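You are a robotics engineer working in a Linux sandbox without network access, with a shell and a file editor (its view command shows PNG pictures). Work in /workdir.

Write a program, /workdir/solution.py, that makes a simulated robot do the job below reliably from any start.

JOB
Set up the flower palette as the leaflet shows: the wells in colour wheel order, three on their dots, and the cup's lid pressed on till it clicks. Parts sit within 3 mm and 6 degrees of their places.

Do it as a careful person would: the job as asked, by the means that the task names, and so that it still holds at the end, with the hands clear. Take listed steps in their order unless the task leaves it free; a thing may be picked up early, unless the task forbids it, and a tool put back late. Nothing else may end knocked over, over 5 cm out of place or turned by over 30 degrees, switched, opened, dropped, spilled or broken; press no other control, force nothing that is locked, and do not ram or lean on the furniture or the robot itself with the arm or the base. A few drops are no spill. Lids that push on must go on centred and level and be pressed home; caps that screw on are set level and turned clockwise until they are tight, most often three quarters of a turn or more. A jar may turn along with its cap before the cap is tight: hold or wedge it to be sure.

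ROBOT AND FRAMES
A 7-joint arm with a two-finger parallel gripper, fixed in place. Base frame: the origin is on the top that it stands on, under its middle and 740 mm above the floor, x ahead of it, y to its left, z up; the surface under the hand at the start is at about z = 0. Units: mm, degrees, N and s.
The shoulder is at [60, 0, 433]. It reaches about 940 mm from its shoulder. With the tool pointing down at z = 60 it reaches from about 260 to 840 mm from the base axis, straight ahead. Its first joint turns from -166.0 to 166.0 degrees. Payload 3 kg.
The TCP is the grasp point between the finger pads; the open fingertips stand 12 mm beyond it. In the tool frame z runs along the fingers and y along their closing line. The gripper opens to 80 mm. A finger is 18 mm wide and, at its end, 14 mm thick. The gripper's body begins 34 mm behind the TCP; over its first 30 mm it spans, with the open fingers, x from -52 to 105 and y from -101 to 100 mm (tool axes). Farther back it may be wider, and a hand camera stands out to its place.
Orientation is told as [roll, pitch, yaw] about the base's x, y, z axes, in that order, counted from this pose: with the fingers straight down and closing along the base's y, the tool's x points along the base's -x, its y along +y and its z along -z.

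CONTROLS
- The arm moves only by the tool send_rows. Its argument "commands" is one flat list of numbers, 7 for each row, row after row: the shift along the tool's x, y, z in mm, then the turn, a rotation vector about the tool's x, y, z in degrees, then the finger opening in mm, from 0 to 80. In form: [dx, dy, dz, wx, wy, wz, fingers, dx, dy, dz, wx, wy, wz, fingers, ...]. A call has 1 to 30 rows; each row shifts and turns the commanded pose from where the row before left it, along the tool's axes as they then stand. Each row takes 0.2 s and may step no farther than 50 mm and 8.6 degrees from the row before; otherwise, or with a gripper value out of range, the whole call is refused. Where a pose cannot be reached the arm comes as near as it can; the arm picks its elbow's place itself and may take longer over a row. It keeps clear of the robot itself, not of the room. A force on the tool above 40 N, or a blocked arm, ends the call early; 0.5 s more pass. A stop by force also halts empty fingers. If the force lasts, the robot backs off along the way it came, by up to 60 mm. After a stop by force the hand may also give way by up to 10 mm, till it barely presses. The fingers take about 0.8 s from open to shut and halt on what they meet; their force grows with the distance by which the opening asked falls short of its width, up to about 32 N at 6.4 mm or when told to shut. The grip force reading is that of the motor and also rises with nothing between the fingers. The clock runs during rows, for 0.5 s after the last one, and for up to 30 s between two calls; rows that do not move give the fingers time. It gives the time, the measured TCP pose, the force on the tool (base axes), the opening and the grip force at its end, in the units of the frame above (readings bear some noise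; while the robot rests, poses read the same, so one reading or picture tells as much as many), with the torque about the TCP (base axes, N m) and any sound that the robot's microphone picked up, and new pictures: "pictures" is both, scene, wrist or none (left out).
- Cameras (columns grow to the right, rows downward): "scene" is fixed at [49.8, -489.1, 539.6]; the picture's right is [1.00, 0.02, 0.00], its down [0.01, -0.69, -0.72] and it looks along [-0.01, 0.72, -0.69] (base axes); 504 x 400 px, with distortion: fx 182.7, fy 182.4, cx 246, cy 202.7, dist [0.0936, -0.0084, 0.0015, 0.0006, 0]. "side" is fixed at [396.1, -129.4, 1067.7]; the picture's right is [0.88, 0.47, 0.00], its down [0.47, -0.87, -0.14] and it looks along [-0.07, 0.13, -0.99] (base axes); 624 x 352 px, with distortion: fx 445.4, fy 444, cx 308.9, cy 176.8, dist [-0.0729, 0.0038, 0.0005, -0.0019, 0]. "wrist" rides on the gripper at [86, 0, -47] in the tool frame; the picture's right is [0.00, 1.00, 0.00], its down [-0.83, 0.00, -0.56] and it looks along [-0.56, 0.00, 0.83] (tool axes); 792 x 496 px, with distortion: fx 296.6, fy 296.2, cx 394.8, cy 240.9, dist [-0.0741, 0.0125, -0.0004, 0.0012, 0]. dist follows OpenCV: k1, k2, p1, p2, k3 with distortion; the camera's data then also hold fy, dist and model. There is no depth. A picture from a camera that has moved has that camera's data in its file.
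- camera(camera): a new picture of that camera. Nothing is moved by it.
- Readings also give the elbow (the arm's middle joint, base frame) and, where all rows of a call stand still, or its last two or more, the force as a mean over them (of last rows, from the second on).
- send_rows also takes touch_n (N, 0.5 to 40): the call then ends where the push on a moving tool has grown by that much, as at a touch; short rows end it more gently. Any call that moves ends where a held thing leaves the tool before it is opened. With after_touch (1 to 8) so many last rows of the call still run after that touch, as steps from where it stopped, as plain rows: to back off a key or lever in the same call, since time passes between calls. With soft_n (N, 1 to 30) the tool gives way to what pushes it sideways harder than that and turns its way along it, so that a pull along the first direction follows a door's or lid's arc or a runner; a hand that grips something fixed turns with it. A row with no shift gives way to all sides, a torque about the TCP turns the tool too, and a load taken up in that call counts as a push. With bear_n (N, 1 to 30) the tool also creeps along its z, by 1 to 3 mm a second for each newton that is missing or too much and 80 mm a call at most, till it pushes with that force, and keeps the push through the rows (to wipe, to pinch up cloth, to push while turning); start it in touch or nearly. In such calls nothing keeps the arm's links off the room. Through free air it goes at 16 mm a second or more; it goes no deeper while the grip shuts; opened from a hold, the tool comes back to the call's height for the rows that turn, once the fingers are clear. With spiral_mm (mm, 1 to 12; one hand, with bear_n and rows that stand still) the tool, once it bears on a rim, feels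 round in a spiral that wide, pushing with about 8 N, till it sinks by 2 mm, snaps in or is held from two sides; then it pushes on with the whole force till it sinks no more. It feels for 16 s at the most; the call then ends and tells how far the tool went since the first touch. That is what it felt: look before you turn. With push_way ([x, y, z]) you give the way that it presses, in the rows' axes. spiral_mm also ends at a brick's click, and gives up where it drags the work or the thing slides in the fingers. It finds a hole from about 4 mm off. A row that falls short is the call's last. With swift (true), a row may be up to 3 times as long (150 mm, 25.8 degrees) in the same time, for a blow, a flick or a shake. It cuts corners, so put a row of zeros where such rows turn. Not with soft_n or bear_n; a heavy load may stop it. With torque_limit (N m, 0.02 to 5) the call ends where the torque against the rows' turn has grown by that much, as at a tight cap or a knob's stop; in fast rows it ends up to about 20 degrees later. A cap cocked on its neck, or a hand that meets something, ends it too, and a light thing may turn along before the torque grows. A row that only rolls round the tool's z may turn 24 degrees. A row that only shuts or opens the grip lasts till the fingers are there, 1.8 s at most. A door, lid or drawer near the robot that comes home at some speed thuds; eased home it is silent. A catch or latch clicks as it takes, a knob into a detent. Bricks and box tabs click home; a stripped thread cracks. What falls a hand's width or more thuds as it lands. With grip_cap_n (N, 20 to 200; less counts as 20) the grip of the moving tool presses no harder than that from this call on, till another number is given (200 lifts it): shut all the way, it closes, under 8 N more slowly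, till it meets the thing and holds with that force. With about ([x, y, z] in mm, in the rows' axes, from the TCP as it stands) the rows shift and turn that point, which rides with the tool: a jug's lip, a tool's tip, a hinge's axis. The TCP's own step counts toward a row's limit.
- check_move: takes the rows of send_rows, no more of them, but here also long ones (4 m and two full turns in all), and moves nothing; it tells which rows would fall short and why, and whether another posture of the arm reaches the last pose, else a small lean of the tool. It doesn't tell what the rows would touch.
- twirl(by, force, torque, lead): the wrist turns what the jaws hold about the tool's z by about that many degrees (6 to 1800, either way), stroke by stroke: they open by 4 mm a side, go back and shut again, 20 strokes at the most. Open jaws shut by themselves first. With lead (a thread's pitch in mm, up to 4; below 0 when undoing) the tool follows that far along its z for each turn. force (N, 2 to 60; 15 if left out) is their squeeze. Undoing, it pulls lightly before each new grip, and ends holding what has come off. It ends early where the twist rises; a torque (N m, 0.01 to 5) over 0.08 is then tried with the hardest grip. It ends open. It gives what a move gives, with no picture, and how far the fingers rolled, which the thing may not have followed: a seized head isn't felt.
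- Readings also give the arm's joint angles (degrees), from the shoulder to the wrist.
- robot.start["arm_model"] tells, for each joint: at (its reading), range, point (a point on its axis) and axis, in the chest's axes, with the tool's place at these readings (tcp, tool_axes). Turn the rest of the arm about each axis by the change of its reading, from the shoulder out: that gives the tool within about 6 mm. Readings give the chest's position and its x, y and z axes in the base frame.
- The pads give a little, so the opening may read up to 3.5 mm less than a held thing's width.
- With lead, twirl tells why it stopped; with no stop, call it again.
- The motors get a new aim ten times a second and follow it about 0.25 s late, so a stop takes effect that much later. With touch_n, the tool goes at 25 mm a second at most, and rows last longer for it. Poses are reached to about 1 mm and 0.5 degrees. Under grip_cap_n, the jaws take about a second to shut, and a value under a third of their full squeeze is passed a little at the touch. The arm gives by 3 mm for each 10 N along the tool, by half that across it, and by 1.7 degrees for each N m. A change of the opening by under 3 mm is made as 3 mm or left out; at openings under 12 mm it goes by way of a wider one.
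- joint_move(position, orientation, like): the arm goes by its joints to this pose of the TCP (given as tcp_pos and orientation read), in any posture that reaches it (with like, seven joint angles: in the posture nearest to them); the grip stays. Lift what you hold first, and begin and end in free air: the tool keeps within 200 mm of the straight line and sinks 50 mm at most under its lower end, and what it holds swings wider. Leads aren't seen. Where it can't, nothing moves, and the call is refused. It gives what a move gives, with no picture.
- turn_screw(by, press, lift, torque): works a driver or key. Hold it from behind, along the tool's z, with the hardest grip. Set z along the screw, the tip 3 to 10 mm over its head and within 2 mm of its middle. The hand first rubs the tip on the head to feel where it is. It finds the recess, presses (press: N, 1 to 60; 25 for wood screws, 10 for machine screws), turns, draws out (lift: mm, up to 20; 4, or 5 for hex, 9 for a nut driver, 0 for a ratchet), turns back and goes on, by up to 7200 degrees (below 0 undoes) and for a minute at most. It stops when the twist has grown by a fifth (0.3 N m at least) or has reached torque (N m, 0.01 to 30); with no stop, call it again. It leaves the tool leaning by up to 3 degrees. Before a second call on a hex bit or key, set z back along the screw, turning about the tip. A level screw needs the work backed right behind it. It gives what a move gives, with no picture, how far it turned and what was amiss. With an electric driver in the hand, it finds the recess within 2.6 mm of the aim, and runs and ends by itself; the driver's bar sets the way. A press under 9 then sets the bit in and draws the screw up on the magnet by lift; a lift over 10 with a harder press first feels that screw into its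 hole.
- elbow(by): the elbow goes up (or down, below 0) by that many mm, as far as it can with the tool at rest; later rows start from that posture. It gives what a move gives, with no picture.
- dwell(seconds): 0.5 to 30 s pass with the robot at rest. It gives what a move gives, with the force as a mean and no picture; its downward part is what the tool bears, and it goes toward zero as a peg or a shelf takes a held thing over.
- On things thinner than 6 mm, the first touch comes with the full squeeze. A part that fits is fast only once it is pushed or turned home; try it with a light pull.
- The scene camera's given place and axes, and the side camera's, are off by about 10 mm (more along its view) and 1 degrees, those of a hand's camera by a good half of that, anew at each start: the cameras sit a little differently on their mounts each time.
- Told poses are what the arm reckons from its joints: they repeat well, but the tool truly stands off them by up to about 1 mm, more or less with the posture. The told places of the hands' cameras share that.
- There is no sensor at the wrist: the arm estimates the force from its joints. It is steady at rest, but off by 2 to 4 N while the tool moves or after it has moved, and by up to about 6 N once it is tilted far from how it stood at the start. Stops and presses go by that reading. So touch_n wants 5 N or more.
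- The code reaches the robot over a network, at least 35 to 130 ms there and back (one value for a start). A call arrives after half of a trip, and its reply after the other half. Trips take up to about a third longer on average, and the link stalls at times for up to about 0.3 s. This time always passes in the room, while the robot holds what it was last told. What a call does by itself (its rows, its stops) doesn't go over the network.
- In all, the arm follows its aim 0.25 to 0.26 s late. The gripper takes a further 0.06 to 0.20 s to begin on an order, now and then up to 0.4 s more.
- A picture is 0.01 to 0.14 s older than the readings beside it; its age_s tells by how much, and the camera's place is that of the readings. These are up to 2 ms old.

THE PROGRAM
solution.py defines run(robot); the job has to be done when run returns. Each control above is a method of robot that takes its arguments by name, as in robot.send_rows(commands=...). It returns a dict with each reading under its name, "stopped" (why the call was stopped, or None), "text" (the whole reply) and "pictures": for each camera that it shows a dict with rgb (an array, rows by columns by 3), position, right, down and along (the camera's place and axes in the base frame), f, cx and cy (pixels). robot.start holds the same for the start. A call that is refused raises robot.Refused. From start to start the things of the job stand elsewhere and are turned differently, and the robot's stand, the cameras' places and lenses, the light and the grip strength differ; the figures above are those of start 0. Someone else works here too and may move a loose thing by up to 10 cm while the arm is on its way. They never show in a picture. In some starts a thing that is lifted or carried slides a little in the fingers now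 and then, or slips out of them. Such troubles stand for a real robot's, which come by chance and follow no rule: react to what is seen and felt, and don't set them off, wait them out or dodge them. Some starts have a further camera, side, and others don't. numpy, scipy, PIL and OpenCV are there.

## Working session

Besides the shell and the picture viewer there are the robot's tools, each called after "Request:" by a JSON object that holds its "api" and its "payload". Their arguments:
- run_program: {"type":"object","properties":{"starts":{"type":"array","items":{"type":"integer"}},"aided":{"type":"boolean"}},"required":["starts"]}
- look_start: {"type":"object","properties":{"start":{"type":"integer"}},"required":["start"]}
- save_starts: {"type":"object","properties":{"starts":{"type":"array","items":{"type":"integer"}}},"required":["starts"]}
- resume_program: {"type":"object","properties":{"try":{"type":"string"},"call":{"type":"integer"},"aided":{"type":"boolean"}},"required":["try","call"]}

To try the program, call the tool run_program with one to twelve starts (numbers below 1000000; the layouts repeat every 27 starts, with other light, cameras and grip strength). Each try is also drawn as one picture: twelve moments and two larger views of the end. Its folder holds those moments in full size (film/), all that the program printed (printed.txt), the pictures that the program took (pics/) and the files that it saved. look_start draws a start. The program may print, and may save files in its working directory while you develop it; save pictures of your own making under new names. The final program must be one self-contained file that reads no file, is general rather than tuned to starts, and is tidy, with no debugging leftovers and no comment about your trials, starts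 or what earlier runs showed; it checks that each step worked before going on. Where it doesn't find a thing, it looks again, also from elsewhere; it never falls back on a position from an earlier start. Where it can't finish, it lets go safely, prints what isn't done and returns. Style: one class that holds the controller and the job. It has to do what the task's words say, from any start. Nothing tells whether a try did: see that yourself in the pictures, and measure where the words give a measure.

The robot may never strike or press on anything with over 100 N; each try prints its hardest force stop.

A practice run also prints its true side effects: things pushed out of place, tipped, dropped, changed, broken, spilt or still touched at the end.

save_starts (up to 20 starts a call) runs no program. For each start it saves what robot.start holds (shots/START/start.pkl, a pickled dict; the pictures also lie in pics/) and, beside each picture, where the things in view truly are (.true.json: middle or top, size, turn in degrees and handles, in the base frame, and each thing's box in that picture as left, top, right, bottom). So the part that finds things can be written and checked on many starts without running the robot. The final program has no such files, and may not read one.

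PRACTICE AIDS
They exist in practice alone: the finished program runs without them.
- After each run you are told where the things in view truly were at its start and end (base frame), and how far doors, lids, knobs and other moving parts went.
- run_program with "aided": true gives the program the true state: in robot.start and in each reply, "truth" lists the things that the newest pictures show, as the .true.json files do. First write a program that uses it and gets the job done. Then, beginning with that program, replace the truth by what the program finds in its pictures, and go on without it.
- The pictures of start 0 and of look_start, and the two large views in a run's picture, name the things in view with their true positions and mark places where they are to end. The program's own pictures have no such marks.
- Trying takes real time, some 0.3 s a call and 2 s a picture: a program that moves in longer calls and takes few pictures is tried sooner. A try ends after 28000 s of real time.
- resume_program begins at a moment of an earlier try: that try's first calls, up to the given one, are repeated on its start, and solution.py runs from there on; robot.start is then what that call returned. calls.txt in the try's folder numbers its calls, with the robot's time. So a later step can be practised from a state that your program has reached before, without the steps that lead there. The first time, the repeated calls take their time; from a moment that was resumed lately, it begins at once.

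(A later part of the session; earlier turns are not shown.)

```bash
cd /workdir && sed -n 1,300p src/d_job.py
```

```text
    # Looking about.

    def look_at(self, place, distance, yaws=range(0, 360, 40)):
        """A picture of this place from that far off, or None if the camera can't get there."""
        hands = []
        for yaw, lean in itertools.product(yaws, (10, 27)):
            hand = pose(yaw=yaw, pitch=-lean)
            eye = place + distance * hand[:3, :3] @ (0.45, 0, 0.89)
            if not self.hidden(eye, place[None], self.stand + self.furniture, 5)[0]:
                hands.append(shifted(hand, eye - hand[:3, :3] @ CAMERA))
        return self.look() if self.go_to(hands) else None

    def furnish(self, foot):
        self.furniture = [(foot, self.solid(block)) for block in [LEAFLET] + KEEP_OUT]

    def find_palette(self):
        """Sweep round with the arm drawn in until the three dots show."""
        x, y = (self.hand()[:3, 3] - SHOULDER)[:2]
        for bearing in (np.degrees(np.arctan2(y, x)), 0, 40, -40, 20, -20, 80, -80, 120, -120):
            if self.go_to([pose(*SHOULDER[:2], yaw=bearing) @ pose(260, 0, 300, 180, -15)]):
                view = self.look()
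                found = self.dots(view)
                if found:
                    self.parts["palette"] = found[0]
                    return view, found[1]
        raise RuntimeError("the palette was not found")

    def survey(self):
        """Find the palette, the camera's seat on its mount and the leaflet. Returns the views taken."""
        sightings = [self.find_palette()]
        palette = self.parts["palette"]
        self.furnish(palette @ pose(145))
        views = ((180, 0, 280), (180, 130, 240), (110, 0, 230), (180, -130, 240), (250, 0, 230),
                 (150, 90, 300), (210, -90, 300), (180, 0, 200), (180, 0, 330))
        for turn, aside, distance in views:
            place, yaws = placed(palette, np.array([0, aside, 14])), heading(palette) + turn + np.array([-15, 0, 15])
            view = self.look_at(place, distance, yaws) if len(sightings) < 6 else None
            found = view and self.dots(view)
            if found:
                sightings.append((view, found[1]))
        self.calibrate(sightings)
        views = [view for view, _ in sightings]
        floor = np.concatenate([self.colours(view, self.parts["palette"], circle(35), 14) for view in views])
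        self.white = np.median(floor / floor.mean(1, keepdims=True), 0)
        self.furnish(self.leaflet_foot(views))
        return views

    def scan(self, view, names):
        """Note those of the parts that are not yet known and show in this picture."""
        for name in names:
            if name not in self.parts:
                frame, quality = self.spot(view, name)
                if quality:
                    self.parts[name] = frame

    def search(self, names, last_seen=None):
        """Look at one place after another till these parts are known, round where they were last seen first."""
        grid = box((0, -220, -440), (300, -300, 100, -100, 500, -500), (20,))
        places = placed(self.parts["palette"], grid[np.argsort(np.hypot(3 * grid[:, 0], np.abs(grid[:, 1]) - 300))])
        if last_seen is not None:
            places = np.r_[level(last_seen[:2, 3] + np.r_[[(0, 0)], circle(90, 4), circle(170, 6)], 20), places]
        for index, place in enumerate(places):
            if all(name in self.parts for name in names):
                break
            view = self.look_at(place, 260, np.arange(0, 360, 60) + 25 * index)
            if view:
                self.scan(view, names)

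    def measure(self, view, name):
        """Renew a part's pose from a picture, and that of all that sits on the palette with the palette's."""
        old = self.parts[name]
        play = 2 if fallen(old) else 0.5
        new, quality = self.match(view, name, settled(old), (3, 3, 2, 3, play, play))
        if quality < (0.3 if name == "palette" else 0.52):
            elsewhere, rival = self.spot(view, name)
            if rival > quality + 0.03:
                new, quality = elsewhere, rival
        if quality:
            for moved in {name} | (self.home if name == "palette" else set()):
                self.parts[moved] = new @ np.linalg.inv(old) @ self.parts[moved]
        return quality > 0

    def measure_grip(self, view):
        """Renew the held part's pose in the hand. A slide counts only if it suits the picture clearly better."""
        load, known = self.held, self.hand() @ self.held.grip
        shapes = [np.diag([1, squash, 1, 1]) for squash in ((1, 0.92) if load.name == "lid" else (1,))]

        def best(slides, spread):
            return max((self.match(view, load.name, known @ slide @ shape, spread)
                        for slide in slides for shape in shapes), key=lambda fit: fit[1])

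        frame, quality = best([pose()], (0.6, 0.6, 0.05, 0.4, 0.1, 0.1))
        if quality < 0.6:
            tilts, play = ((0, 7, -7, 14, -14), 2) if load.name in PAINTS else ((0,), 0.3)
            slides = [pose(z=10 - drop, pitch=tilt) @ pose(z=-10) for drop in (0, 6, 12) for tilt in tilts]
            slid, rival = best(slides, (0.6, 0.6, 2, 0.4, play, 0.3))
            if rival > quality + 0.1 + 0.006 * np.linalg.norm(turn_between(known, slid)):
                frame, quality = slid, rival
        if quality:
            frame[:3, :3] = Rotation.from_matrix(frame[:3, :3]).as_matrix()
            load.grip = np.linalg.inv(self.hand()) @ frame

    # Planning. A load is a part as it sits in the hand; a way leads the hand to it and back.

    def loads(self, name, askew=False):
        """The grips for a part. Those askew take a well across its slanting sides, only to move it."""
        height, width, release = HOLDS[self.kind(name)][:3]
        if name not in PAINTS:
            turns, leans = (0,), (0,) if name == "lid" else (0, 20)
        elif askew:
            turns = [turn + flip for turn in (0, 25, -25, 45, -45, 70, -70, 90) for flip in (0, 180)]
            leans = (0, 30, -25, -33)
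        else:
            turns, leans = (0, 180), (0, 12, -10, 24, -16, 30, 35)
        for turn, lean in itertools.product(turns, leans):
            sine, cosine = np.sin(np.radians(lean)), np.cos(np.radians(lean))
            hand = pose(yaw=turn) @ pose(-6 * sine, 0, height + 12 * cosine + 9 * abs(sine), pitch=-lean)
            load = SimpleNamespace(name=name, width=width, opening=width + 16, release=release, rest=pose(),
                                   cost=1.5 * abs(lean) + 80 * (lean < -30))
            if turn % 180:
                load.width = np.ptp(PETAL @ hand[:2, 1])
                load.opening = load.release = load.width + 14
                load.cost += 60
            elif name in PAINTS:
                hand = shifted(hand, (9,))
                if name in self.parts and not differ(self.parts[name], self.target(name), 10, 15):
                    load.opening = release + 2
            load.grip = np.linalg.inv(hand)
            yield load

    def righting_loads(self, name):
        """The grips for a part that has fallen over. It is turned up so far that it drops onto its foot when let go.

        As a last resort it is only moved, as it lies.
        """
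        frame, body = self.parts[name], BODIES[self.kind(name)][0]
        top, bearing = body[:, 2].max(), np.degrees(np.arctan2(frame[2, 1], frame[2, 0]))
        middle = pose(z=top / 2, yaw=bearing, pitch=tilt(frame))
        for short, turn, lean in itertools.product((0, 18, 30, tilt(frame)), range(0, 360, 90), (38, 28, 15, 0, -15, -28)):
            hand = middle @ pose(yaw=turn, pitch=-lean) @ pose(z=top / (2.8 if turn % 180 else 5))
            rest = pose(yaw=bearing, pitch=-short) @ pose(yaw=-bearing)
            rest[2, 3] = -placed(rest, body)[:, 2].min()
            width = np.ptp(body @ hand[:3, 1]) + 3
            if tilt(rest @ hand) < 42:
                yield SimpleNamespace(
                    name=name, width=width, opening=width + 12, release=width + 12, grip=np.linalg.inv(hand), rest=rest,
                    cost=abs(lean) + tilt(rest @ hand) + (2 * short if short <= 30 else 1000))

    def target(self, name):
        support, seat = STEPS[name]
        return upright(self.parts[support] @ seat)

    def turned(self, name, frame):
        """The poses that are as good as this one for the part."""
        return [frame] if name in PAINTS or fallen(frame) else [frame @ pose(yaw=yaw) for yaw in range(0, 360, 30)]

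    def way_to(self, load, frame, opening, spare=-4.0):
        """How the hand gets to a part at this pose, with the postures it may begin from, or None."""
        hand = frame @ np.linalg.inv(load.grip)
        if sum(not differ(hand, barred, 5, 3) for barred in self.barred) > 2:
            return None
        above = shifted(hand, (0, 0, HOLDS[self.kind(load.name)].rise))
        descent, things = np.linspace(hand, above, 3), self.things(load.name)
        room = self.hand_room(descent, opening, load).min()
        if room < spare or self.low_room(descent, opening, things).min() < min(spare / 2, 0):
            return None
        ways, limits = self.stand[0][1]
        away = ways[(ways[:, :2] @ hand[:2, 3] - limits - 1000 * np.abs(ways[:, 2])).argmax(), :2]
        low, low_cost = self.postures(hand, 5 + spare / 2)
        for back, up in ((0, 28), (25, 28), (50, 28), (0, 60), (80, 28), (50, 5), (90, 5)) if len(low) else ():
            hover = shifted(above, (*back * away, up))
            path = np.linspace(above, hover, 5)[1:]
            eye, top = placed(hover, CAMERA), frame[None, :3, 3] + (0, 0, 20)
            if (self.hand_room(path, opening, load).min() > spare and self.low_room(path, opening, things, load).min() > 3
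                    and not self.hidden(eye, top, self.stand[:1], 4)[0]):
                high, high_cost = self.postures(hover, 9 + 2 * min(len(self.failed), 4))
                if len(high):
                    break
        else:
            return None
        change = np.abs(high[:, None] - low).max(2)
        cost = np.where(change < 30, low_cost + change, np.inf).min(1, initial=np.inf) + 0.5 * high_cost
        cost += 6 * max(12 - room, 0) + 0.2 * back
        best = np.argsort(cost)[:min(np.isfinite(cost).sum(), 80)]
        if not len(best):
            return None
        return SimpleNamespace(frame=frame, hand=hand, above=above, hover=hover, joints=high[best], cost=cost[best])

    def ways_to(self, load, frames, opening, spare=-4.0):
        return [way for way in (self.way_to(load, frame, opening, spare) for frame in frames) if way]

    def ways_to_rest(self, load, places, spare=-4.0):
        return self.ways_to(load, [place @ load.rest for place in places], load.release, spare)

    def plan(self, loads, sources, targets, spare):
        """The best grip and way to take a part from one of the sources to one of the targets, or None."""
        best = None
        for load in loads:
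            if best and load.cost + 40 > best.cost:
                continue
            takes = self.ways_to(load, sources, load.opening, spare)
            puts = self.ways_to_rest(load, targets, spare) if takes else []
            for take, put in itertools.product(takes, puts):
                onward = (put.cost + 0.25 * np.abs(take.joints[:, None] - put.joints).sum(2)).min(1)
                cost = load.cost + take.cost + onward + 0.25 * np.abs(take.joints - self.joints()).sum(1)
                if not best or cost.min() < best.cost:
                    best = SimpleNamespace(cost=cost.min(), load=load, take=take, onward=onward, targets=targets)
        return best

    def spare_places(self, name):
        """Poses for a part where parts stood before, clear of the stand if may be."""
        radius = np.abs(BODIES[self.kind(name)][0][:, :2]).max()
        free = [spot for spot in self.spots if self.gaps(spot[:3, 3] + (0, 0, 5), self.things(name)) > radius + 8]
        free = [spot for spot in free if self.gaps(spot[:3, 3] + (0, 0, 85), self.stand[:1]) > 110] or free
        return [spot @ pose(yaw=yaw) for spot in free[:2] + free[2:][-1:] for yaw in range(0, 360, 45)]

    def plan_step(self, name):
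        """Plan to put a part in its place, or else first where it stands level and can be taken better."""
        source = settled(self.parts[name])
        sources, targets = self.turned(name, source), self.turned(name, self.target(name))
        awry = fallen(source) or not differ(source, targets[0], 15, 180)
        for spare in (1.5, -1.5):
            plan = None if awry else self.plan(self.loads(name), sources, targets, spare)
            if not plan:
                loads = [load for load in self.loads(name) if self.ways_to_rest(load, targets, spare)][:3]
                places = [place for place in self.spare_places(name)
                          if any(self.way_to(load, place, load.opening, 15) for load in loads)]
                loads = self.righting_loads(name) if fallen(source) else self.loads(name, askew=True)
                plan = self.plan(loads, sources, places[:6], spare)
            if plan:
                return plan
        return None

    # Handling.

    def arrive(self, ways, onward=0.0):
        """Travel to the start of the handiest way that the arm can follow to its end, and return that way."""
        for _ in range(4):
            options = []
            for way in ways:
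                cost = way.cost + onward + 0.25 * np.abs(way.joints - self.joints()).sum(1)
                cost += sum(300 * (np.abs(way.joints - failed).max(1) < 20) for failed in self.failed)
                options.append((cost.min(), way.joints[cost.argmin()], way))
            if not options:
                break
            _, joints, way = min(options, key=lambda option: option[0])
            if self.travel(joints):
                if self.reachable(way.above, way.hand):
                    return way
                self.barred.append(way.hand)
            self.failed.append(joints)
        raise RuntimeError("the arm can't get there")

    def go_back(self):
        way, self.way_back = self.way_back, self.way_back[-1:]
        if way:
            self.glide(*way, step=12)
        self.way_back = []

    def lose(self, name, last_seen):
        """Search for a part that is not where it was, and for all that may have moved along on its tray."""
        self.go_back()
        if name == "palette":
            view = self.look_at(last_seen[:3, 3], 300)
            return view and self.measure(view, name)
        self.home.discard(name)
        self.lost[name] = last_seen
        lost = [other for other in STEPS if other == name or other in self.parts and other not in self.home
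                and not differ(self.parts[other], last_seen, 260, 180) and not (self.held and self.held.name == other)]
        self.parts = {other: frame for other, frame in self.parts.items() if other not in lost}
        self.forget_spots(last_seen, 260)
        self.search(lost, last_seen)

    def forget_spots(self, frame, radius):
        self.spots = [spot for spot in self.spots if differ(spot, frame, radius, 180)] or self.spots

    def draw_near(self, way):
        """Follow a way to just above its end. Returns whether nothing was met."""
        self.way_back = [way.hover]
        if not self.glide(way.above, step=5, touch=10):
            return False
        self.way_back = [way.above, way.hover]
        return True

    def sight(self, load, way):
        """The way to a part as a new picture shows it."""
        name = load.name
        seen = self.measure(self.look(), name)
        if not seen and differ(self.aim, way.above, 3, 180) or differ(self.parts[name], way.frame, 20, 180):
            self.lose(name, way.frame)
            raise RuntimeError(f"the {self.called(name)} was not where it had been")
        if name not in PAINTS and not fallen(self.parts[name]):
            self.parts[name] = pose(*self.parts[name][:3, 3], heading(way.frame))
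        frame = settled(self.parts[name])
        fresh = None if differ(frame, way.frame, 15, 12) else self.way_to(load, frame, load.opening)
        if not fresh:
            raise RuntimeError(f"the {self.called(name)} stands differently than it seemed")
        return fresh
```

```bash
cd /workdir && sed -n 300,600p src/d_job.py; cat src/x_drop.py; cat src/x_log.py
```

```text
    def take(self, plan):
        """Pick a part up as planned."""
        load, name = plan.load, plan.load.name
        self.parts[name] = plan.take.frame
        self.fingers(load.opening)
        way = self.sight(load, self.arrive([plan.take], plan.onward))
        if self.draw_near(way):
            way = self.sight(load, way)
            self.glide(way.above, step=12)
            if not self.glide(way.hand, step=4, touch=7):
                self.glide(shifted(self.aim, (0, 0, 1.5)))
        # A finger may have come down on a tray's rim, which still leaves enough of the part to hold.
        if self.hand()[2, 3] > way.hand[2, 3] + max(6, 9.5 - way.frame[2, 3]):
            self.barred += [way.hand] * 3
            self.lose(name, way.frame)
            raise RuntimeError(f"the fingers met something above the {self.called(name)}")
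        self.fingers(0)
        if self.reply["grip_width"] > load.width + 1.2:
            # The tray's rim is caught as well: take hold above it.
            self.fingers(load.opening)
            self.glide(shifted(self.aim, (0, 0, 4)))
            self.fingers(0)
        if not 0.55 * load.width < self.reply["grip_width"] < load.width + 6:
            self.fingers(load.opening)
            raise RuntimeError(f"the fingers missed the {self.called(name)}")
        load.grip = shifted(load.grip, placed(np.linalg.inv(self.hand()), way.hand[:3, 3]) * (1, 0, 1))
        load.width, self.held = self.reply["grip_width"], load
        if way.frame[2, 3] < 8 and not fallen(way.frame):
            self.spots.append(way.frame)
        self.go_back()

    def check_lift(self):
        """Make sure that the part hangs in the fingers as it was taken."""
        taken = self.hand() @ self.held.grip
        self.measure_grip(self.look())
        lifted = self.hand() @ self.held.grip
        if taken[2, 3] - lifted[2, 3] > 5 or lifted[2, 2] < np.cos(np.radians(9)):
            raise RuntimeError(f"the {self.called(self.held.name)} has slid in the fingers")

    def line_up(self, way):
        """The way to the held part's place as a new picture shows the part and what it goes on."""
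        load, name, view = self.held, self.held.name, self.look()
        support = STEPS[name][0]
        self.measure_grip(view)
        if not self.measure(view, support) and differ(self.aim, way.above, 3, 180):
            self.lose(support, self.parts[support])
            raise RuntimeError(f"the {support} was not where it had been")
        frame = self.target(name) if name in PAINTS else pose(*self.target(name)[:3, 3], heading(way.frame))
        fresh = self.way_to(load, frame, load.release)
        if not fresh or differ(fresh.hand, way.hand, 15, 12):
            raise RuntimeError(f"the way to the {self.called(name)}'s place has changed")
        return fresh

    def lower(self, way, gap):
        """Bring the held part down to this gap over its goal, and return the goal less the arm's lag."""
        if not self.draw_near(way) or not self.glide(shifted(way.hand, (0, 0, gap)), step=4, touch=9):
            raise RuntimeError("something is in the way below the hand")
        return shifted(way.hand, 0.6 * (self.aim - self.hand())[:2, 3])

    def set_down(self, places):
        """Set the held part down at one of these spare places."""
        name, way = self.held.name, self.arrive(self.ways_to_rest(self.held, places))
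        self.forget_spots(way.frame, 15)
        self.glide(shifted(self.lower(way, 16), (0, 0, -5)), step=1.5, touch=6)
        self.release()
        self.go_back()
        self.measure(self.look(), name)

    def put(self, targets):
        """Put the held part in its place, at one of these poses."""
        load = self.held
        way = self.line_up(self.arrive(self.ways_to_rest(load, targets)))
        if self.draw_near(way):
            way = self.line_up(way)
        self.insert(self.lower(way, 5 + HOLDS[self.kind(load.name)].depth))
        if load.name == "lid":
            self.press()
        self.release()
        self.go_back()

    def insert(self, goal):
        """Lower the held part till it bears. Where it stops on the rim of its seat, feel round for the way in."""
        taps = []
        for radius, count, onward in ((0, 1, False), (1.6, 6, False), (1.2, 5, True), (3, 10, False), (1.2, 5, True)):
            for aside in circle(radius, count) + (min(taps)[1:] if onward else 0):
                rim = max(taps)[0] if taps else 0
                if taps:
                    self.glide(shifted(self.aim, (0, 0, 4)), shifted(goal, (*aside, rim + 4)))
                touched = not self.glide(shifted(goal, (*aside, -3.5)), step=1.5, touch=6)
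                taps.append((self.hand()[2, 3] - goal[2, 3], *aside))
                if not touched or taps[-1][0] < max(3.6, rim - 3.5):
                    return
        raise RuntimeError(f"the {self.called(self.held.name)} doesn't go into its seat")

    def press(self):
        """Press the lid on till it clicks."""
        for force in (20, 27, 32):
            self.glide(shifted(self.aim, (0, 0, -18)), step=1, touch=force)
            if self.clicked:
                return
        raise RuntimeError("the lid didn't click")

    def release(self):
        load, self.held = self.held, None
        self.parts[load.name] = self.hand() @ load.grip @ np.linalg.inv(load.rest)
        self.fingers(load.release)

    def sits(self, view, name):
        """Whether the picture shows the part sitting in its place."""
        if not view or not self.measure(view, STEPS[name][0]) or not self.measure(view, name):
            return False
        miss = np.linalg.inv(self.target(name)) @ self.parts[name]
        return np.hypot(*miss[:2, 3]) < 2.5 and abs(miss[2, 3]) < 2.5 and (name not in PAINTS or abs(heading(miss)) < 4.5)

    def confirm(self, view, name):
        """Note whether the part is in its place, with a second look from elsewhere if it seems not to be."""
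        if name == "lid" and self.clicked or self.sits(view, name) or self.sits(
                self.look_at(self.target(name)[:3, 3] + (0, 0, 20), 160), name):
            self.home.add(name)
            self.parts[name] = self.target(name)
        else:
            self.home.discard(name)

    def review(self):
        """Look the palette over, and look closer where a well doesn't show its paint in its place."""
        view = self.look_at(self.parts["palette"][:3, 3], 260)
        for name in PAINTS if view else ():
            if name in self.home and not self.looks_right(view, name, self.target(name)):
                self.confirm(None, name)

    def set_aside(self):
        if self.held:
            self.set_down(self.spare_places(self.held.name))

    def bring(self, name):
        """Make one attempt to bring a part to its place. Returns whether there is no more to be done for it."""
        self.set_aside()
        if name not in self.parts:
            self.search([name], self.lost.get(name))
        if name in self.home or name not in self.parts or STEPS[name][0] not in self.home | {"palette"}:
            return True
        plan = self.plan_step(name)
        if not plan:
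            print(f"The hand has no way to take the {self.called(name)} to its place.")
            return True
        self.take(plan)
        if differ(plan.targets[0], self.target(name), 20, 180):
            self.set_down(plan.targets)
        else:
            self.check_lift()
            self.put(plan.targets)
            self.confirm(self.look(), name)
        return name in self.home

    def attempt(self, step, *arguments):
        """Do a step; where it doesn't work, say why and draw the hand back."""
        try:
            return step(*arguments)
        except (RuntimeError, self.robot.Refused) as trouble:
            print(f"A step didn't work: {trouble}.")
        try:
            self.go_back()
        except RuntimeError as trouble:
            print(f"On the way back, {trouble}.")

    def install(self, name):
        """Bring a part to its place, starting afresh whenever a step doesn't work."""
        self.failed, self.barred = [], []
        for _ in range(7):
            if self.attempt(self.bring, name):
                return

    # Making room: the hand can't reach seats that lie close to the robot's stand.

    def in_reach(self, palette, name, spare):
        """Whether a well could be put on the palette at this pose, after those that come before it."""
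        before = list(STEPS)[:list(STEPS).index(name)]
        parts, self.parts = self.parts, {"palette": palette, **{other: palette @ STEPS[other][1] for other in before}}
        found = any(self.way_to(load, self.target(name), load.release, spare) for load in self.loads(name))
        self.parts = parts
        return found

    def free_shifts(self, views):
        """The palette's shifts over bare table, least first, each with what it gains in distance from the stand."""
        centre = self.parts["palette"][:3, 3]
        for size in range(10, 43, 4):
            for shift in level(circle(size, 24), 0):
                gain = np.diff(self.gaps(centre + np.array([(0, 0, 85), shift + (0, 0, 85)]), self.stand[:1]))[0]
                rim = centre + shift + level(circle(133, 48), 0)
                rim = rim[np.linalg.norm(rim - centre, axis=1) > 141]
                if gain > 0.6 * size and self.gaps(rim, self.furniture).min() > 2 and self.bare(views, rim).mean() > 0.8:
                    yield gain, shift[:2]

    def best_shift(self, views):
        """The least shift of the palette that brings all its seats within reach, or else the best there is."""
        none, names = [(0, np.zeros(2))], list(PAINTS)
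        shifts = none + list(self.free_shifts(views))
        for spare, options in ((4, none), (12, shifts), (7, shifts), (4, shifts)):
            for _, shift in options:
                moved = shifted(self.parts["palette"], shift)
                worst = next((name for name in names if not self.in_reach(moved, name, spare)), None)
                if worst is None:
                    return shift
                names.insert(0, names.pop(names.index(worst)))
        return max(shifts, key=lambda option: option[0])[1]

    def draw_palette(self, shift):
        """Take the palette by the web between two seats on the leading side, ease its weight and slide it along."""
        palette, way = self.parts["palette"], shift / np.linalg.norm(shift)
        pull = shift + 3.5 * way
        hands = [palette @ pose(yaw=bearing) @ pose(89.3, 0, 27.7, 180) for bearing in range(15, 360, 30)]
        self.fingers(28)
        if not self.go_to([shifted(hand, (0, 0, 60)) for hand in hands if -hand[:2, 0] @ way > 0.8
                           and self.hand_room([hand, shifted(hand, pull)], 28).min() > 2]):
            return
        above = self.aim
        if not self.measure(self.look(), "palette") or differ(palette, self.parts["palette"], 8, 4):
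            return
        above = upright(self.parts["palette"] @ np.linalg.inv(palette) @ above)
        hand = shifted(above, (0, 0, -60))
        if not self.reachable(hand, shifted(hand, pull)):
            return self.failed.append(self.joints())
        self.glide(above, shifted(hand, (0, 0, 8)), step=12)
        if self.glide(hand, step=2, touch=7):
            self.fingers(0)
            if 14 < self.reply["grip_width"] < 22:
                self.glide(shifted(hand, (0, 0, 2.5)))
                self.glide(shifted(self.aim, pull), step=2, touch=22)
                self.parts["palette"] = shifted(self.parts["palette"], (self.hand() - hand)[:2, 3])
                self.glide(shifted(self.aim, (*(-3 * way), -1.5)))
            self.fingers(28)
        self.glide(shifted(self.aim, (0, 0, 60)), step=12)
        self.measure(self.look(), "palette")

    def make_room(self, views):
        """Slide the palette a little away from the stand if need be."""
        goal = self.parts["palette"][:2, 3] + self.best_shift(views)
        for _ in range(3):
            shift = goal - self.parts["palette"][:2, 3]
            if np.linalg.norm(shift) > 3:
                self.draw_palette(shift)

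    def let_go(self):
        """Leave nothing in the hand, and the hand clear of the work."""
        for _ in range(2):
            self.attempt(self.set_aside)
        if self.held:
            for _ in range(4):
                if not self.glide(shifted(self.aim, (0, 0, -55)), step=2, touch=6):
                    break
            self.release()
            self.glide(shifted(self.aim, (0, 0, 60)), step=12)

    def work(self):
        views = self.attempt(self.survey) or self.attempt(self.survey)
        if views:
            for view in reversed(views):
                self.scan(view, STEPS)
            self.attempt(self.search, STEPS)
            self.attempt(self.make_room, views)
            for names in (["dish", *PAINTS], STEPS, STEPS):
                if not self.home.issuperset(names):
                    for name in names:
                        self.install(name)
                    self.attempt(self.review)
        self.attempt(self.let_go)
        missing = [self.called(name) for name in STEPS if name not in self.home]
        print(f"Not in place: {', '.join(missing)}." if missing else "The palette is set up.")


def run(robot):
    PaletteJob(robot).work()

# ---- dev: drop some parts once on their way ----
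DONE = set()
def _travel(s, goal):
    if not hasattr(s, 'rng'):
        s.rng = np.random.default_rng(int(abs(s.robot.start['pictures']['wrist']['f']) * 1000) + SEED)
        s.drop = list(s.rng.choice(list(PAINTS), 3, replace=False)) + [s.rng.choice(['cup', 'lid', 'dish', 'cup'])]
    n = s.held and s.held.name
    way = n and n not in DONE and n in s.drop and s.route(goal)
    if not way: return PaletteJob.travel(s, goal)
    DONE.add(n); way = [s.joints()] + way; x = s.rng.uniform(0, len(way) - 1); k = int(x)
    for j in way[1:k + 1] + [way[k] + (x - k) * (way[k + 1] - way[k])]: s.swing(j)
    hand = s.aim @ pose(pitch=s.rng.uniform(-10, 10), roll=s.rng.uniform(-8, 8))
    if s.hand_room([hand], 60, s.held)[0] > 10: s.glide(hand)
    load, s.held = s.held, None
    s.fingers(load.width + 8)
    s.lost[n] = s.hand() @ load.grip; del s.parts[n]
    s.look(); s.log('DROPPED', n, s.robot.truth.get(NAMES[n]))
    raise RuntimeError('dropped ' + n)
Dev.travel = _travel
SEED = 0


# ---- dev logging ----
import time, traceback
LOG = open("log.txt", "w")
NAMES = {'dish': 'round mixing dish', 'cup': 'dipper cup', 'lid': 'dipper lid', 'palette': 'palette base', **{n: n + ' well' for n in PAINTS}}
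def fm(v, d=1): return '[' + ' '.join('%.*f' % (d, x) for x in np.ravel(v)) + ']'
def six(T): return fm(np.r_[T[:3, 3], Rotation.from_matrix(T[:3, :3]).as_euler('ZYX', degrees=True)])
class Spy:
    def __init__(s, r): s.r = r; s.start = r.start; s.Refused = r.Refused; s.n = 0; s.truth = {}; s.note(r.start)
    def note(s, o): s.truth.update({t['name']: t for t in o.get('truth') or []})
    def __getattr__(s, k):
        def call(**a):
            s.n += 1
            try: o = getattr(s.r, k)(**a)
            except s.Refused as e:
                print(s.n, k, 'REFUSED', fm(a.get('position', 0), 0), fm(a.get('like', 0), 0), e, file=LOG, flush=True); raise
            s.note(o)
            if 'heard' in o['text']: print('HEARD', {x: o[x] for x in o if 'hear' in x or 'sound' in x}, file=LOG)
            if k == 'check_move':
                if 'fall short' in o['text']: print(s.n, 'check', o['text'][:300].replace('\n', ' '), file=LOG)
                return o
            extra = [l for l in o['text'].split('\n') if l.startswith(('heard', 'felt', 'spiral', 'it '))]
            if 'bear_n' in a: extra = [l for l in o['text'].split('\n') if ': [' not in l][3:]
            opt = {x: y for x, y in a.items() if x not in ('commands', 'position', 'orientation', 'like') and y != 'none'}
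            print(' ', s.n, k[0], 't%.1f' % o['t'], fm(o['tcp_pos']), 'F', fm(o['wrist_force'], 0), 'w%.1f' % o['grip_width'], 'q', fm(o['joint angles'], 0), opt or '', (o['stopped'] or '').replace('the force on the tool changed by as much as was asked', 'touch').split('; the comm')[0][:200], extra or '', file=LOG, flush=True)
            return o
        return call
ONLY = None
class Dev(PaletteJob):
    def install(s, name):
        if not ONLY or name in ONLY: super().install(name)
    def log(s, *a): print(*a, file=LOG, flush=True)
    def match(s, view, name, guess, spread):
        frame, q = super().match(view, name, guess, spread)
        if spread[3] not in (5, 6):
            t = s.robot.truth.get(NAMES[name]); e = ''
            if t: e = 'tilt %d ' % t['tilt'] + 'err ' + fm(np.r_[frame[:2, 3] - t['centre'][:2], frame[2, 3] - t['foot_top_z'][0], wrapped(heading(frame) - t['yaw'] - 90) * (name in PAINTS or name == 'palette')])
            s.log('    match', name, 'q%.2f' % q, 'd', six(np.linalg.inv(guess) @ frame), e)
        return frame, q
    states = []
    def look(s):
        v = super().look(); import copy
        s.states.append(copy.deepcopy(dict(n=s.robot.n, told=v.told, parts=s.parts, held=s.held and vars(s.held), reply={k: s.reply[k] for k in ('tcp_pos', 'orientation', 'grip_width', 'joint angles')}, mount=s.mount, white=s.white, foot=s.furniture and s.furniture[0][0], truth=s.robot.truth, home=s.home, caller=traceback.extract_stack()[-2].name)))
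        return v
    def spot(s, view, name):
        f, q = super().spot(view, name)
        if q: s.log('    spot', name, six(f), 'q%.2f' % q)
        return f, q
    def calibrate(s, x):
        super().calibrate(x); s.log('CAL', len(x), fm(s.mount, 2), six(s.parts['palette']))
    def furnish(s, f): super().furnish(f); s.log('FOOT', six(np.linalg.inv(s.parts['palette']) @ f), fm(s.white, 2))
    def best_shift(s, v): x = super().best_shift(v); s.log('SHIFT', fm(x)); return x
    def plan_step(s, name):
        t = time.process_time(); p = super().plan_step(name); p and s.log('PLAN', name, six(np.linalg.inv(p.load.grip)), 'cost %.0f' % p.cost, 'via' if differ(p.targets[0], s.target(name), 1, 180) else '', '%.1fs' % (time.process_time() - t)); return p
    def measure_grip(s, v):
        super().measure_grip(v); t = s.robot.truth.get(NAMES[s.held.name])
        s.log('    grip', six(np.linalg.inv(s.held.grip)), t and 'true-in-hand ' + fm(placed(np.linalg.inv(s.hand()), np.array(t['centre']))) + ' tilt %d' % t['tilt'])
    def insert(s, goal, *a):
        s.log('    goal', fm(goal[:3, 3]))
        try: super().insert(goal, *a)
        finally: s.log('INSERT', s.held and s.held.name, six(np.linalg.inv(upright(goal)) @ shifted(upright(goal), s.hand()[:3, 3] - goal[:3, 3])))
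    def set_down(s, p): n = s.held.name; super().set_down(p); s.log('DOWN', n, six(s.parts[n]))
    def sits(s, v, name):
        r = super().sits(v, name); s.log('HOME', name, r, six(np.linalg.inv(s.target(name)) @ s.parts[name]) if name in s.parts else None); return r
_print = print
def print(*a, **k):
    if not k: _print('!!', *a, file=LOG, flush=True)
    _print(*a, **k)
def run(robot):
    j = Dev(Spy(robot))
    try: j.work()
    except Exception: print(traceback.format_exc()[-900:])
    import pickle; pickle.dump(j.states, open('states.pkl', 'wb'))
    print('t', j.reply['t'], 'calls', j.robot.n)
```

```bash
cd /workdir && cat dl.py sm.sh t47.py; python3 dl.py 036; ls runs/036_start5; for s in 5 9 11 13 14 17; do echo == $s; grep -v '^$' runs/036_start$s/printed.txt | sort | uniq -c | sort -rn | head -14; done
```

```text
import re,ast,glob,sys
for r in sorted(glob.glob('runs/%s_*'%sys.argv[1])):
    print(r)
    for l in open(r+'/log.txt'):
        if l.startswith('DROPPED') and '{' in l:
            t=ast.literal_eval(l[l.index('{'):]); print('  ',t['name'][:10],[int(x) for x in t['centre']],'tilt',t['tilt'],end=';')
    print()
#!/bin/sh
# compact summary of a run's log
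python3 - "$@" <<'P'
import sys,re
for r in sys.argv[1:]:
    print('==',r); cur=''; taps=0
    for l in open(f'runs/{r}/log.txt'):
        l=l.rstrip()
        if l.startswith('PLAN'):
            if cur: print(cur)
            m=re.match(r'PLAN (.*) \[(.*)\] cost (\d+) (via)?',l); v=m[2].split(); cur=f'{m[1]}({v[3][:-2]},{v[4][:-2]}) c{m[3]} {m[4] or ""}'; taps=0
        elif "'touch_n': 6" in l: taps+=1
        elif l.startswith('INSERT'): cur+=' ins['+' '.join(l.split('[')[1].split()[:3])+']'+(f' TAPS{taps}' if taps>1 else '')
        elif l.startswith('DOWN'): cur+=' down'; taps=0
        elif l.startswith('HOME'):
            if 'False' in l: cur+=' NOT('+l[5:].replace(' False','')+')'
        elif 'REFUSED' in l: cur+=' R'
        elif ' check ' in l: cur+=' CHK'
        elif l.startswith('HEARD'): cur+=' '+l.split("'")[3]
        elif l.startswith('!!'): cur+=' '+l
        elif l.startswith(('SHIFT','CAL')): print(l)
        elif 'passed its limit' in l or 'out of reach' in l or 'blocked' in l: cur+=' <'+l.split()[0]+' '+l.split('stopped in')[-1][:70]+'>'
    print(cur)
P
# every change of a believed pose that ends far from the truth
exec(open('t23.py').read().split("if __name__")[0])
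def six(T): return np.round(np.r_[T[:3,3],Rotation.from_matrix(T[:3,:3]).as_euler('ZYX',degrees=True)]).astype(int)
NAMES = {'dish': 'round mixing dish', 'cup': 'dipper cup', 'lid': 'dipper lid', 'palette': 'palette base', **{n: n + ' well' for n in PAINTS}}
for run in sys.argv[1:]:
    S=pickle.load(open(f'runs/{run}/states.pkl','rb')); print(run); bad={}
    for i,(a,b) in enumerate(zip(S,S[1:])):
        for n,f in b['parts'].items():
            if n=='palette' or (b['held'] and b['held']['name']==n) or (a['held'] and a['held']['name']==n) or NAMES[n] not in b['truth']: continue
            if n in a['parts'] and np.allclose(a['parts'][n],f,atol=4): continue
            t=b['truth'][NAMES[n]]; c=placed(f,np.array([0,0,BODIES[PaletteJob.kind(n)][-1][:,2].max()/2])); e=np.linalg.norm(c-t['centre'])
            if e>8 or abs(tilt(f)-t['tilt'])>15:
                near=min(b['truth'].values(),key=lambda u:np.linalg.norm(c-u['centre']))
                print('  ',i,a['n'],a['caller'],n,six(f),'tilt %d'%tilt(f),'err %d'%e,'true tilt',t['tilt'],'nearest:',near['name'],int(np.linalg.norm(c-near['centre'])),near['tilt'])
runs/036_start11
   round mixi [188, -297, 26] tilt 15;   red well [510, -32, 14] tilt 180;   plum well [405, -112, 29] tilt 0;   sky blue w [329, -31, 29] tilt 0;
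runs/036_start13
   round mixi [298, -197, 26] tilt 10;   red well [618, 69, 14] tilt 180;   plum well [512, 72, 24] tilt 0;   sky blue w [431, 80, 28] tilt 13;
runs/036_start14
   round mixi [315, -112, 22] tilt 6;   red well [392, 316, 20] tilt 90;   plum well [364, 263, 16] tilt 90;   sky blue w [257, 207, 30] tilt 90;
runs/036_start17
   round mixi [185, -294, 25] tilt 9;   red well [456, -90, 10] tilt 0;   plum well [441, -74, 16] tilt 90;   sky blue w [326, -46, 28] tilt 12;
runs/036_start5
   round mixi [273, -227, 26] tilt 11;   red well [552, 10, 20] tilt 90;   plum well [493, 17, 16] tilt 33;   sky blue w [397, 53, 28] tilt 11;
runs/036_start9
   round mixi [234, -278, 27] tilt 3;   red well [484, -44, 16] tilt 90;   plum well [503, -66, 10] tilt 180;   sky blue w [386, -1, 28] tilt 15;
calls.txt
film
film.png
log.txt
pics
printed.txt
solution.py
states.pkl
== 5
     14 A step didn't work: the fingers met something above the plum well.
      6 A step didn't work: the plum well stands differently than it seemed.
      3 A step didn't work: the dish was not where it had been.
      1 t 2129.7 calls 1200
      1 The hand has no way to take the sky blue well to its place.
      1 Not in place: dish, red well, plum well, cup, lid.
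      1 A step didn't work: the yellow well stands differently than it seemed.
      1 A step didn't work: the red well was not where it had been.
      1 A step didn't work: the dish slipped out of the fingers.
      1 A step didn't work: dropped sky blue.
      1 A step didn't work: dropped red.
      1 A step didn't work: dropped plum.
      1 A step didn't work: dropped dish.
== 9
      2 A step didn't work: the red well was not where it had been.
      1 t 1153.4 calls 744
      1 Not in place: plum well.
      1 A step didn't work: dropped sky blue.
      1 A step didn't work: dropped red.
      1 A step didn't work: dropped plum.
      1 A step didn't work: dropped dish.
== 11
      3 A step didn't work: the dish was not where it had been.
      1 t 2152.5 calls 1149
      1 Not in place: dish, red well, cup, lid.
      1 A step didn't work: dropped sky blue.
      1 A step didn't work: dropped red.
      1 A step didn't work: dropped plum.
      1 A step didn't work: dropped dish.
== 13
     20 A step didn't work: the dish was not where it had been.
      3 The hand has no way to take the sky blue well to its place.
      1 t 1049.6 calls 637
      1 Not in place: dish, red well, sky blue well, cup, lid.
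      1 A step didn't work: dropped sky blue.
      1 A step didn't work: dropped red.
      1 A step didn't work: dropped plum.
      1 A step didn't work: dropped dish.
== 14
      3 The hand has no way to take the sky blue well to its place.
      1 t 1369.4 calls 852
      1 Not in place: red well, plum well, sky blue well.
      1 A step didn't work: the sky blue well was not where it had been.
      1 A step didn't work: the dish was not where it had been.
      1 A step didn't work: the arm can't get there.
      1 A step didn't work: dropped sky blue.
      1 A step didn't work: dropped red.
      1 A step didn't work: dropped plum.
      1 A step didn't work: dropped dish.
== 17
     20 A step didn't work: the dish was not where it had been.
      1 t 1152.1 calls 738
      1 Not in place: dish, plum well, cup, lid.
      1 A step didn't work: the rose well slipped out of the fingers.
      1 A step didn't work: the red well was not where it had been.
      1 A step didn't work: dropped sky blue.
      1 A step didn't work: dropped red.
      1 A step didn't work: dropped plum.
      1 A step didn't work: dropped dish.
```

```bash
cd /workdir && cat t23.py dev.py | head -90; ./sm.sh 036_start5 | cut -c1-230 | head -70
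```

```text
exec(open('dev.py').read())
import os
def states(run):
    S=pickle.load(open(f'runs/{run}/states.pkl','rb'))
    P=sorted(glob.glob(f'runs/{run}/pics/*_wrist.png'),key=lambda p:int(os.path.basename(p).split('_')[0]))[1:]
    return S,[p[:-4] for p in P]
def restore(run,S,P,i):
    j=job(int(run.split('start')[1])%27); s=S[i]
    j.reply=dict(j.reply,**s['reply']); j.mount=s['mount']; j.white=s['white']; j.parts=s['parts']; j.home=s['home']
    j.held=SimpleNamespace(**{'askew':s['held']['cost']>=60,**s['held']}) if s['held'] else None
    if s['foot'] is not None and len(s['foot']): j.furnish(s['foot'])
    return j,j.view(load(P[i]))
def crop(j,v,p,r=45,size=400):
    c=j.project(v,np.array(p,float)[None])[0]; d=np.linalg.norm(j.eye(v)[:3,3]-p); R=int(r*296/d)
    im=np.exp(v.log)-12; M=np.array([[size/2/R,0,size/2-c[0]*size/2/R],[0,size/2/R,size/2-c[1]*size/2/R]])
    im=cv2.warpAffine(im,M,(size,size),flags=cv2.INTER_CUBIC); return np.clip((im/np.percentile(im,99))**.6*255,0,255).astype(np.uint8)
if __name__=='__main__':
    run='014_start3'; S,P=states(run); print(len(S),len(P)); ims=[]
    for i in range(len(S)-6,len(S)):
        j,v=restore(run,S,P,i); t=S[i]['truth']['dipper lid']; print(S[i]['n'],t); ims.append(crop(j,v,t['centre']))
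    sheet(ims,3)
import json,glob,pickle,time,sys
exec(''.join(open(f).read() for f in sorted(glob.glob('src/[a-d]_[hmvj]*.py'))))
def load(p):
    d=json.load(open(p+'.json')); d['rgb']=cv2.imread(p+'.png')[...,::-1].copy(); return d
def job(n=8):
    class R: start=pickle.load(open(f'shots/{n}/start.pkl','rb'))
    return PaletteJob(R)
def at(j,p,width=80):
    """view of a saved picture; sets the job's hand pose from the camera's"""
    v=j.view(load(p)); c=np.eye(4); c[:3,:3]=np.array([[0,1,0],[-.8290,0,-.5592],[-.5592,0,.8290]]).T; c[:3,3]=86,0,-47
    h=v.told@np.linalg.inv(c)@np.diag([1,-1,-1,1.])
    j.reply=dict(j.reply,tcp_pos=h[:3,3],orientation=Rotation.from_matrix((h@pose(yaw=180))[:3,:3]).as_euler('xyz',degrees=True),grip_width=width); return v
def draw(j,view,kind,T,size=(600,480),covers=None):
    e=j.edges[kind]; eye=j.eye(view)[:3,3]; te=placed(np.linalg.inv(T),eye)-e[:,0]; e=e[e[np.arange(len(e)),5,((te[:,None]*e[:,2:4]).sum(2)>0).sum(1)]>0]
    P=placed(T,np.linspace(e[:,0],e[:,1],5,axis=1)[:,[1,3]])
    if covers: P=P[~j.hidden(eye,P.mean(1),covers,1.5)]
    px=j.project(view,P); lo=np.clip(px.reshape(-1,2).min(0)-15,0,(700,400)).astype(int); hi=np.maximum((px.reshape(-1,2).max(0)+15).astype(int),lo+30)
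    im=np.exp(view.log[lo[1]:hi[1],lo[0]:hi[0]])-12; Z=min(size[0]/im.shape[1],size[1]/im.shape[0]); im=cv2.resize(np.clip(im*230/np.percentile(im,99),0,255).astype(np.uint8),None,fx=Z,fy=Z,interpolation=cv2.INTER_CUBIC)
    for p in px: cv2.line(im,*[tuple((((q-lo+.5)*Z-.5)*16).astype(int)) for q in p],(255,0,255),1,cv2.LINE_AA,4)
    out=np.zeros((size[1],size[0],3),np.uint8); out[:im.shape[0],:im.shape[1]]=im[:size[1],:size[0]]; return out
def sheet(ims,cols,name='m1'):
    ims=ims+[ims[0]*0]*(-len(ims)%cols); cv2.imwrite(f'pics/{name}.png',np.vstack([np.hstack(ims[i:i+cols]) for i in range(0,len(ims),cols)])[...,::-1])
== 036_start5
CAL 6 [-11.06 1.25 0.74 0.31 -0.30 -0.06] [362.7 -43.2 -0.0 -46.1 0.0 0.0]
SHIFT [0.0 0.0]
dish(0,-20) c111  !! A step didn't work: the dish slipped out of the fingers.
dish(0,-20) c89  !! A step didn't work: dropped dish.
yellow(180,0) c127  !! A step didn't work: the yellow well stands differently than it seemed.
yellow(180,0) c57  ins[-0.6 -0.3 -0.3]
amber(180,-24) c196  ins[-0.6 0.4 0.6]
orange(180,0) c129  ins[-0.3 -0.1 0.4]
red(180,10) c191  !! A step didn't work: dropped red.
red(-121,51) c249 via !! A step didn't work: the red well was not where it had been.
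rose(0,-30) c238  ins[-0.4 0.7 -0.1]
plum(180,0) c237  !! A step didn't work: dropped plum.
plum(-87,21) c180 via !! A step didn't work: the fingers met something above the plum well.
plum(-85,8) c167 via !! A step didn't work: the fingers met something above the plum well.
plum(-90,10) c157 via !! A step didn't work: the fingers met something above the plum well.
plum(-89,10) c154 via !! A step didn't work: the plum well stands differently than it seemed.
plum(-93,20) c138 via !! A step didn't work: the fingers met something above the plum well.
plum(-88,8) c168 via !! A step didn't work: the plum well stands differently than it seemed.
violet(180,-12) c317  ins[-0.5 0.3 0.7]
ultramarine(180,0) c226  ins[-1.0 -0.0 0.5]
sky blue(180,0) c166  !! A step didn't work: dropped sky blue. !! The hand has no way to take the sky blue well to its place.
teal(180,-30) c165  ins[-0.3 0.5 1.4]
green(180,0) c92  ins[-0.4 0.1 1.0]
lime(180,0) c95  ins[-0.5 0.3 2.3]
dish(0,-20) c96  !! A step didn't work: the dish was not where it had been.
dish(0,-20) c95  !! A step didn't work: the dish was not where it had been.
dish(0,-20) c96  !! A step didn't work: the dish was not where it had been.
plum(-91,6) c146 via !! A step didn't work: the fingers met something above the plum well.
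plum(-91,23) c119 via !! A step didn't work: the fingers met something above the plum well.
plum(-87,20) c115 via !! A step didn't work: the fingers met something above the plum well.
plum(-90,20) c110 via !! A step didn't work: the plum well stands differently than it seemed.
plum(-90,17) c91 via !! A step didn't work: the fingers met something above the plum well.
plum(-89,35) c127 via !! A step didn't work: the fingers met something above the plum well.
plum(-88,36) c129 via !! A step didn't work: the plum well stands differently than it seemed.
sky blue(180,0) c126 via down
sky blue(180,0) c97  ins[-0.5 0.0 2.8]
plum(-89,18) c164 via !! A step didn't work: the fingers met something above the plum well.
plum(-88,8) c134 via !! A step didn't work: the fingers met something above the plum well.
plum(-90,37) c166 via !! A step didn't work: the fingers met something above the plum well.
plum(-87,35) c149 via !! A step didn't work: the fingers met something above the plum well.
plum(-89,8) c134 via !! A step didn't work: the plum well stands differently than it seemed.
plum(-92,6) c121 via !! A step didn't work: the fingers met something above the plum well.
plum(-90,38) c165 via !! A step didn't work: the plum well stands differently than it seemed. !! Not in place: dish, red well, plum well, cup, lid. !! t 2129.7 calls 1200
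```

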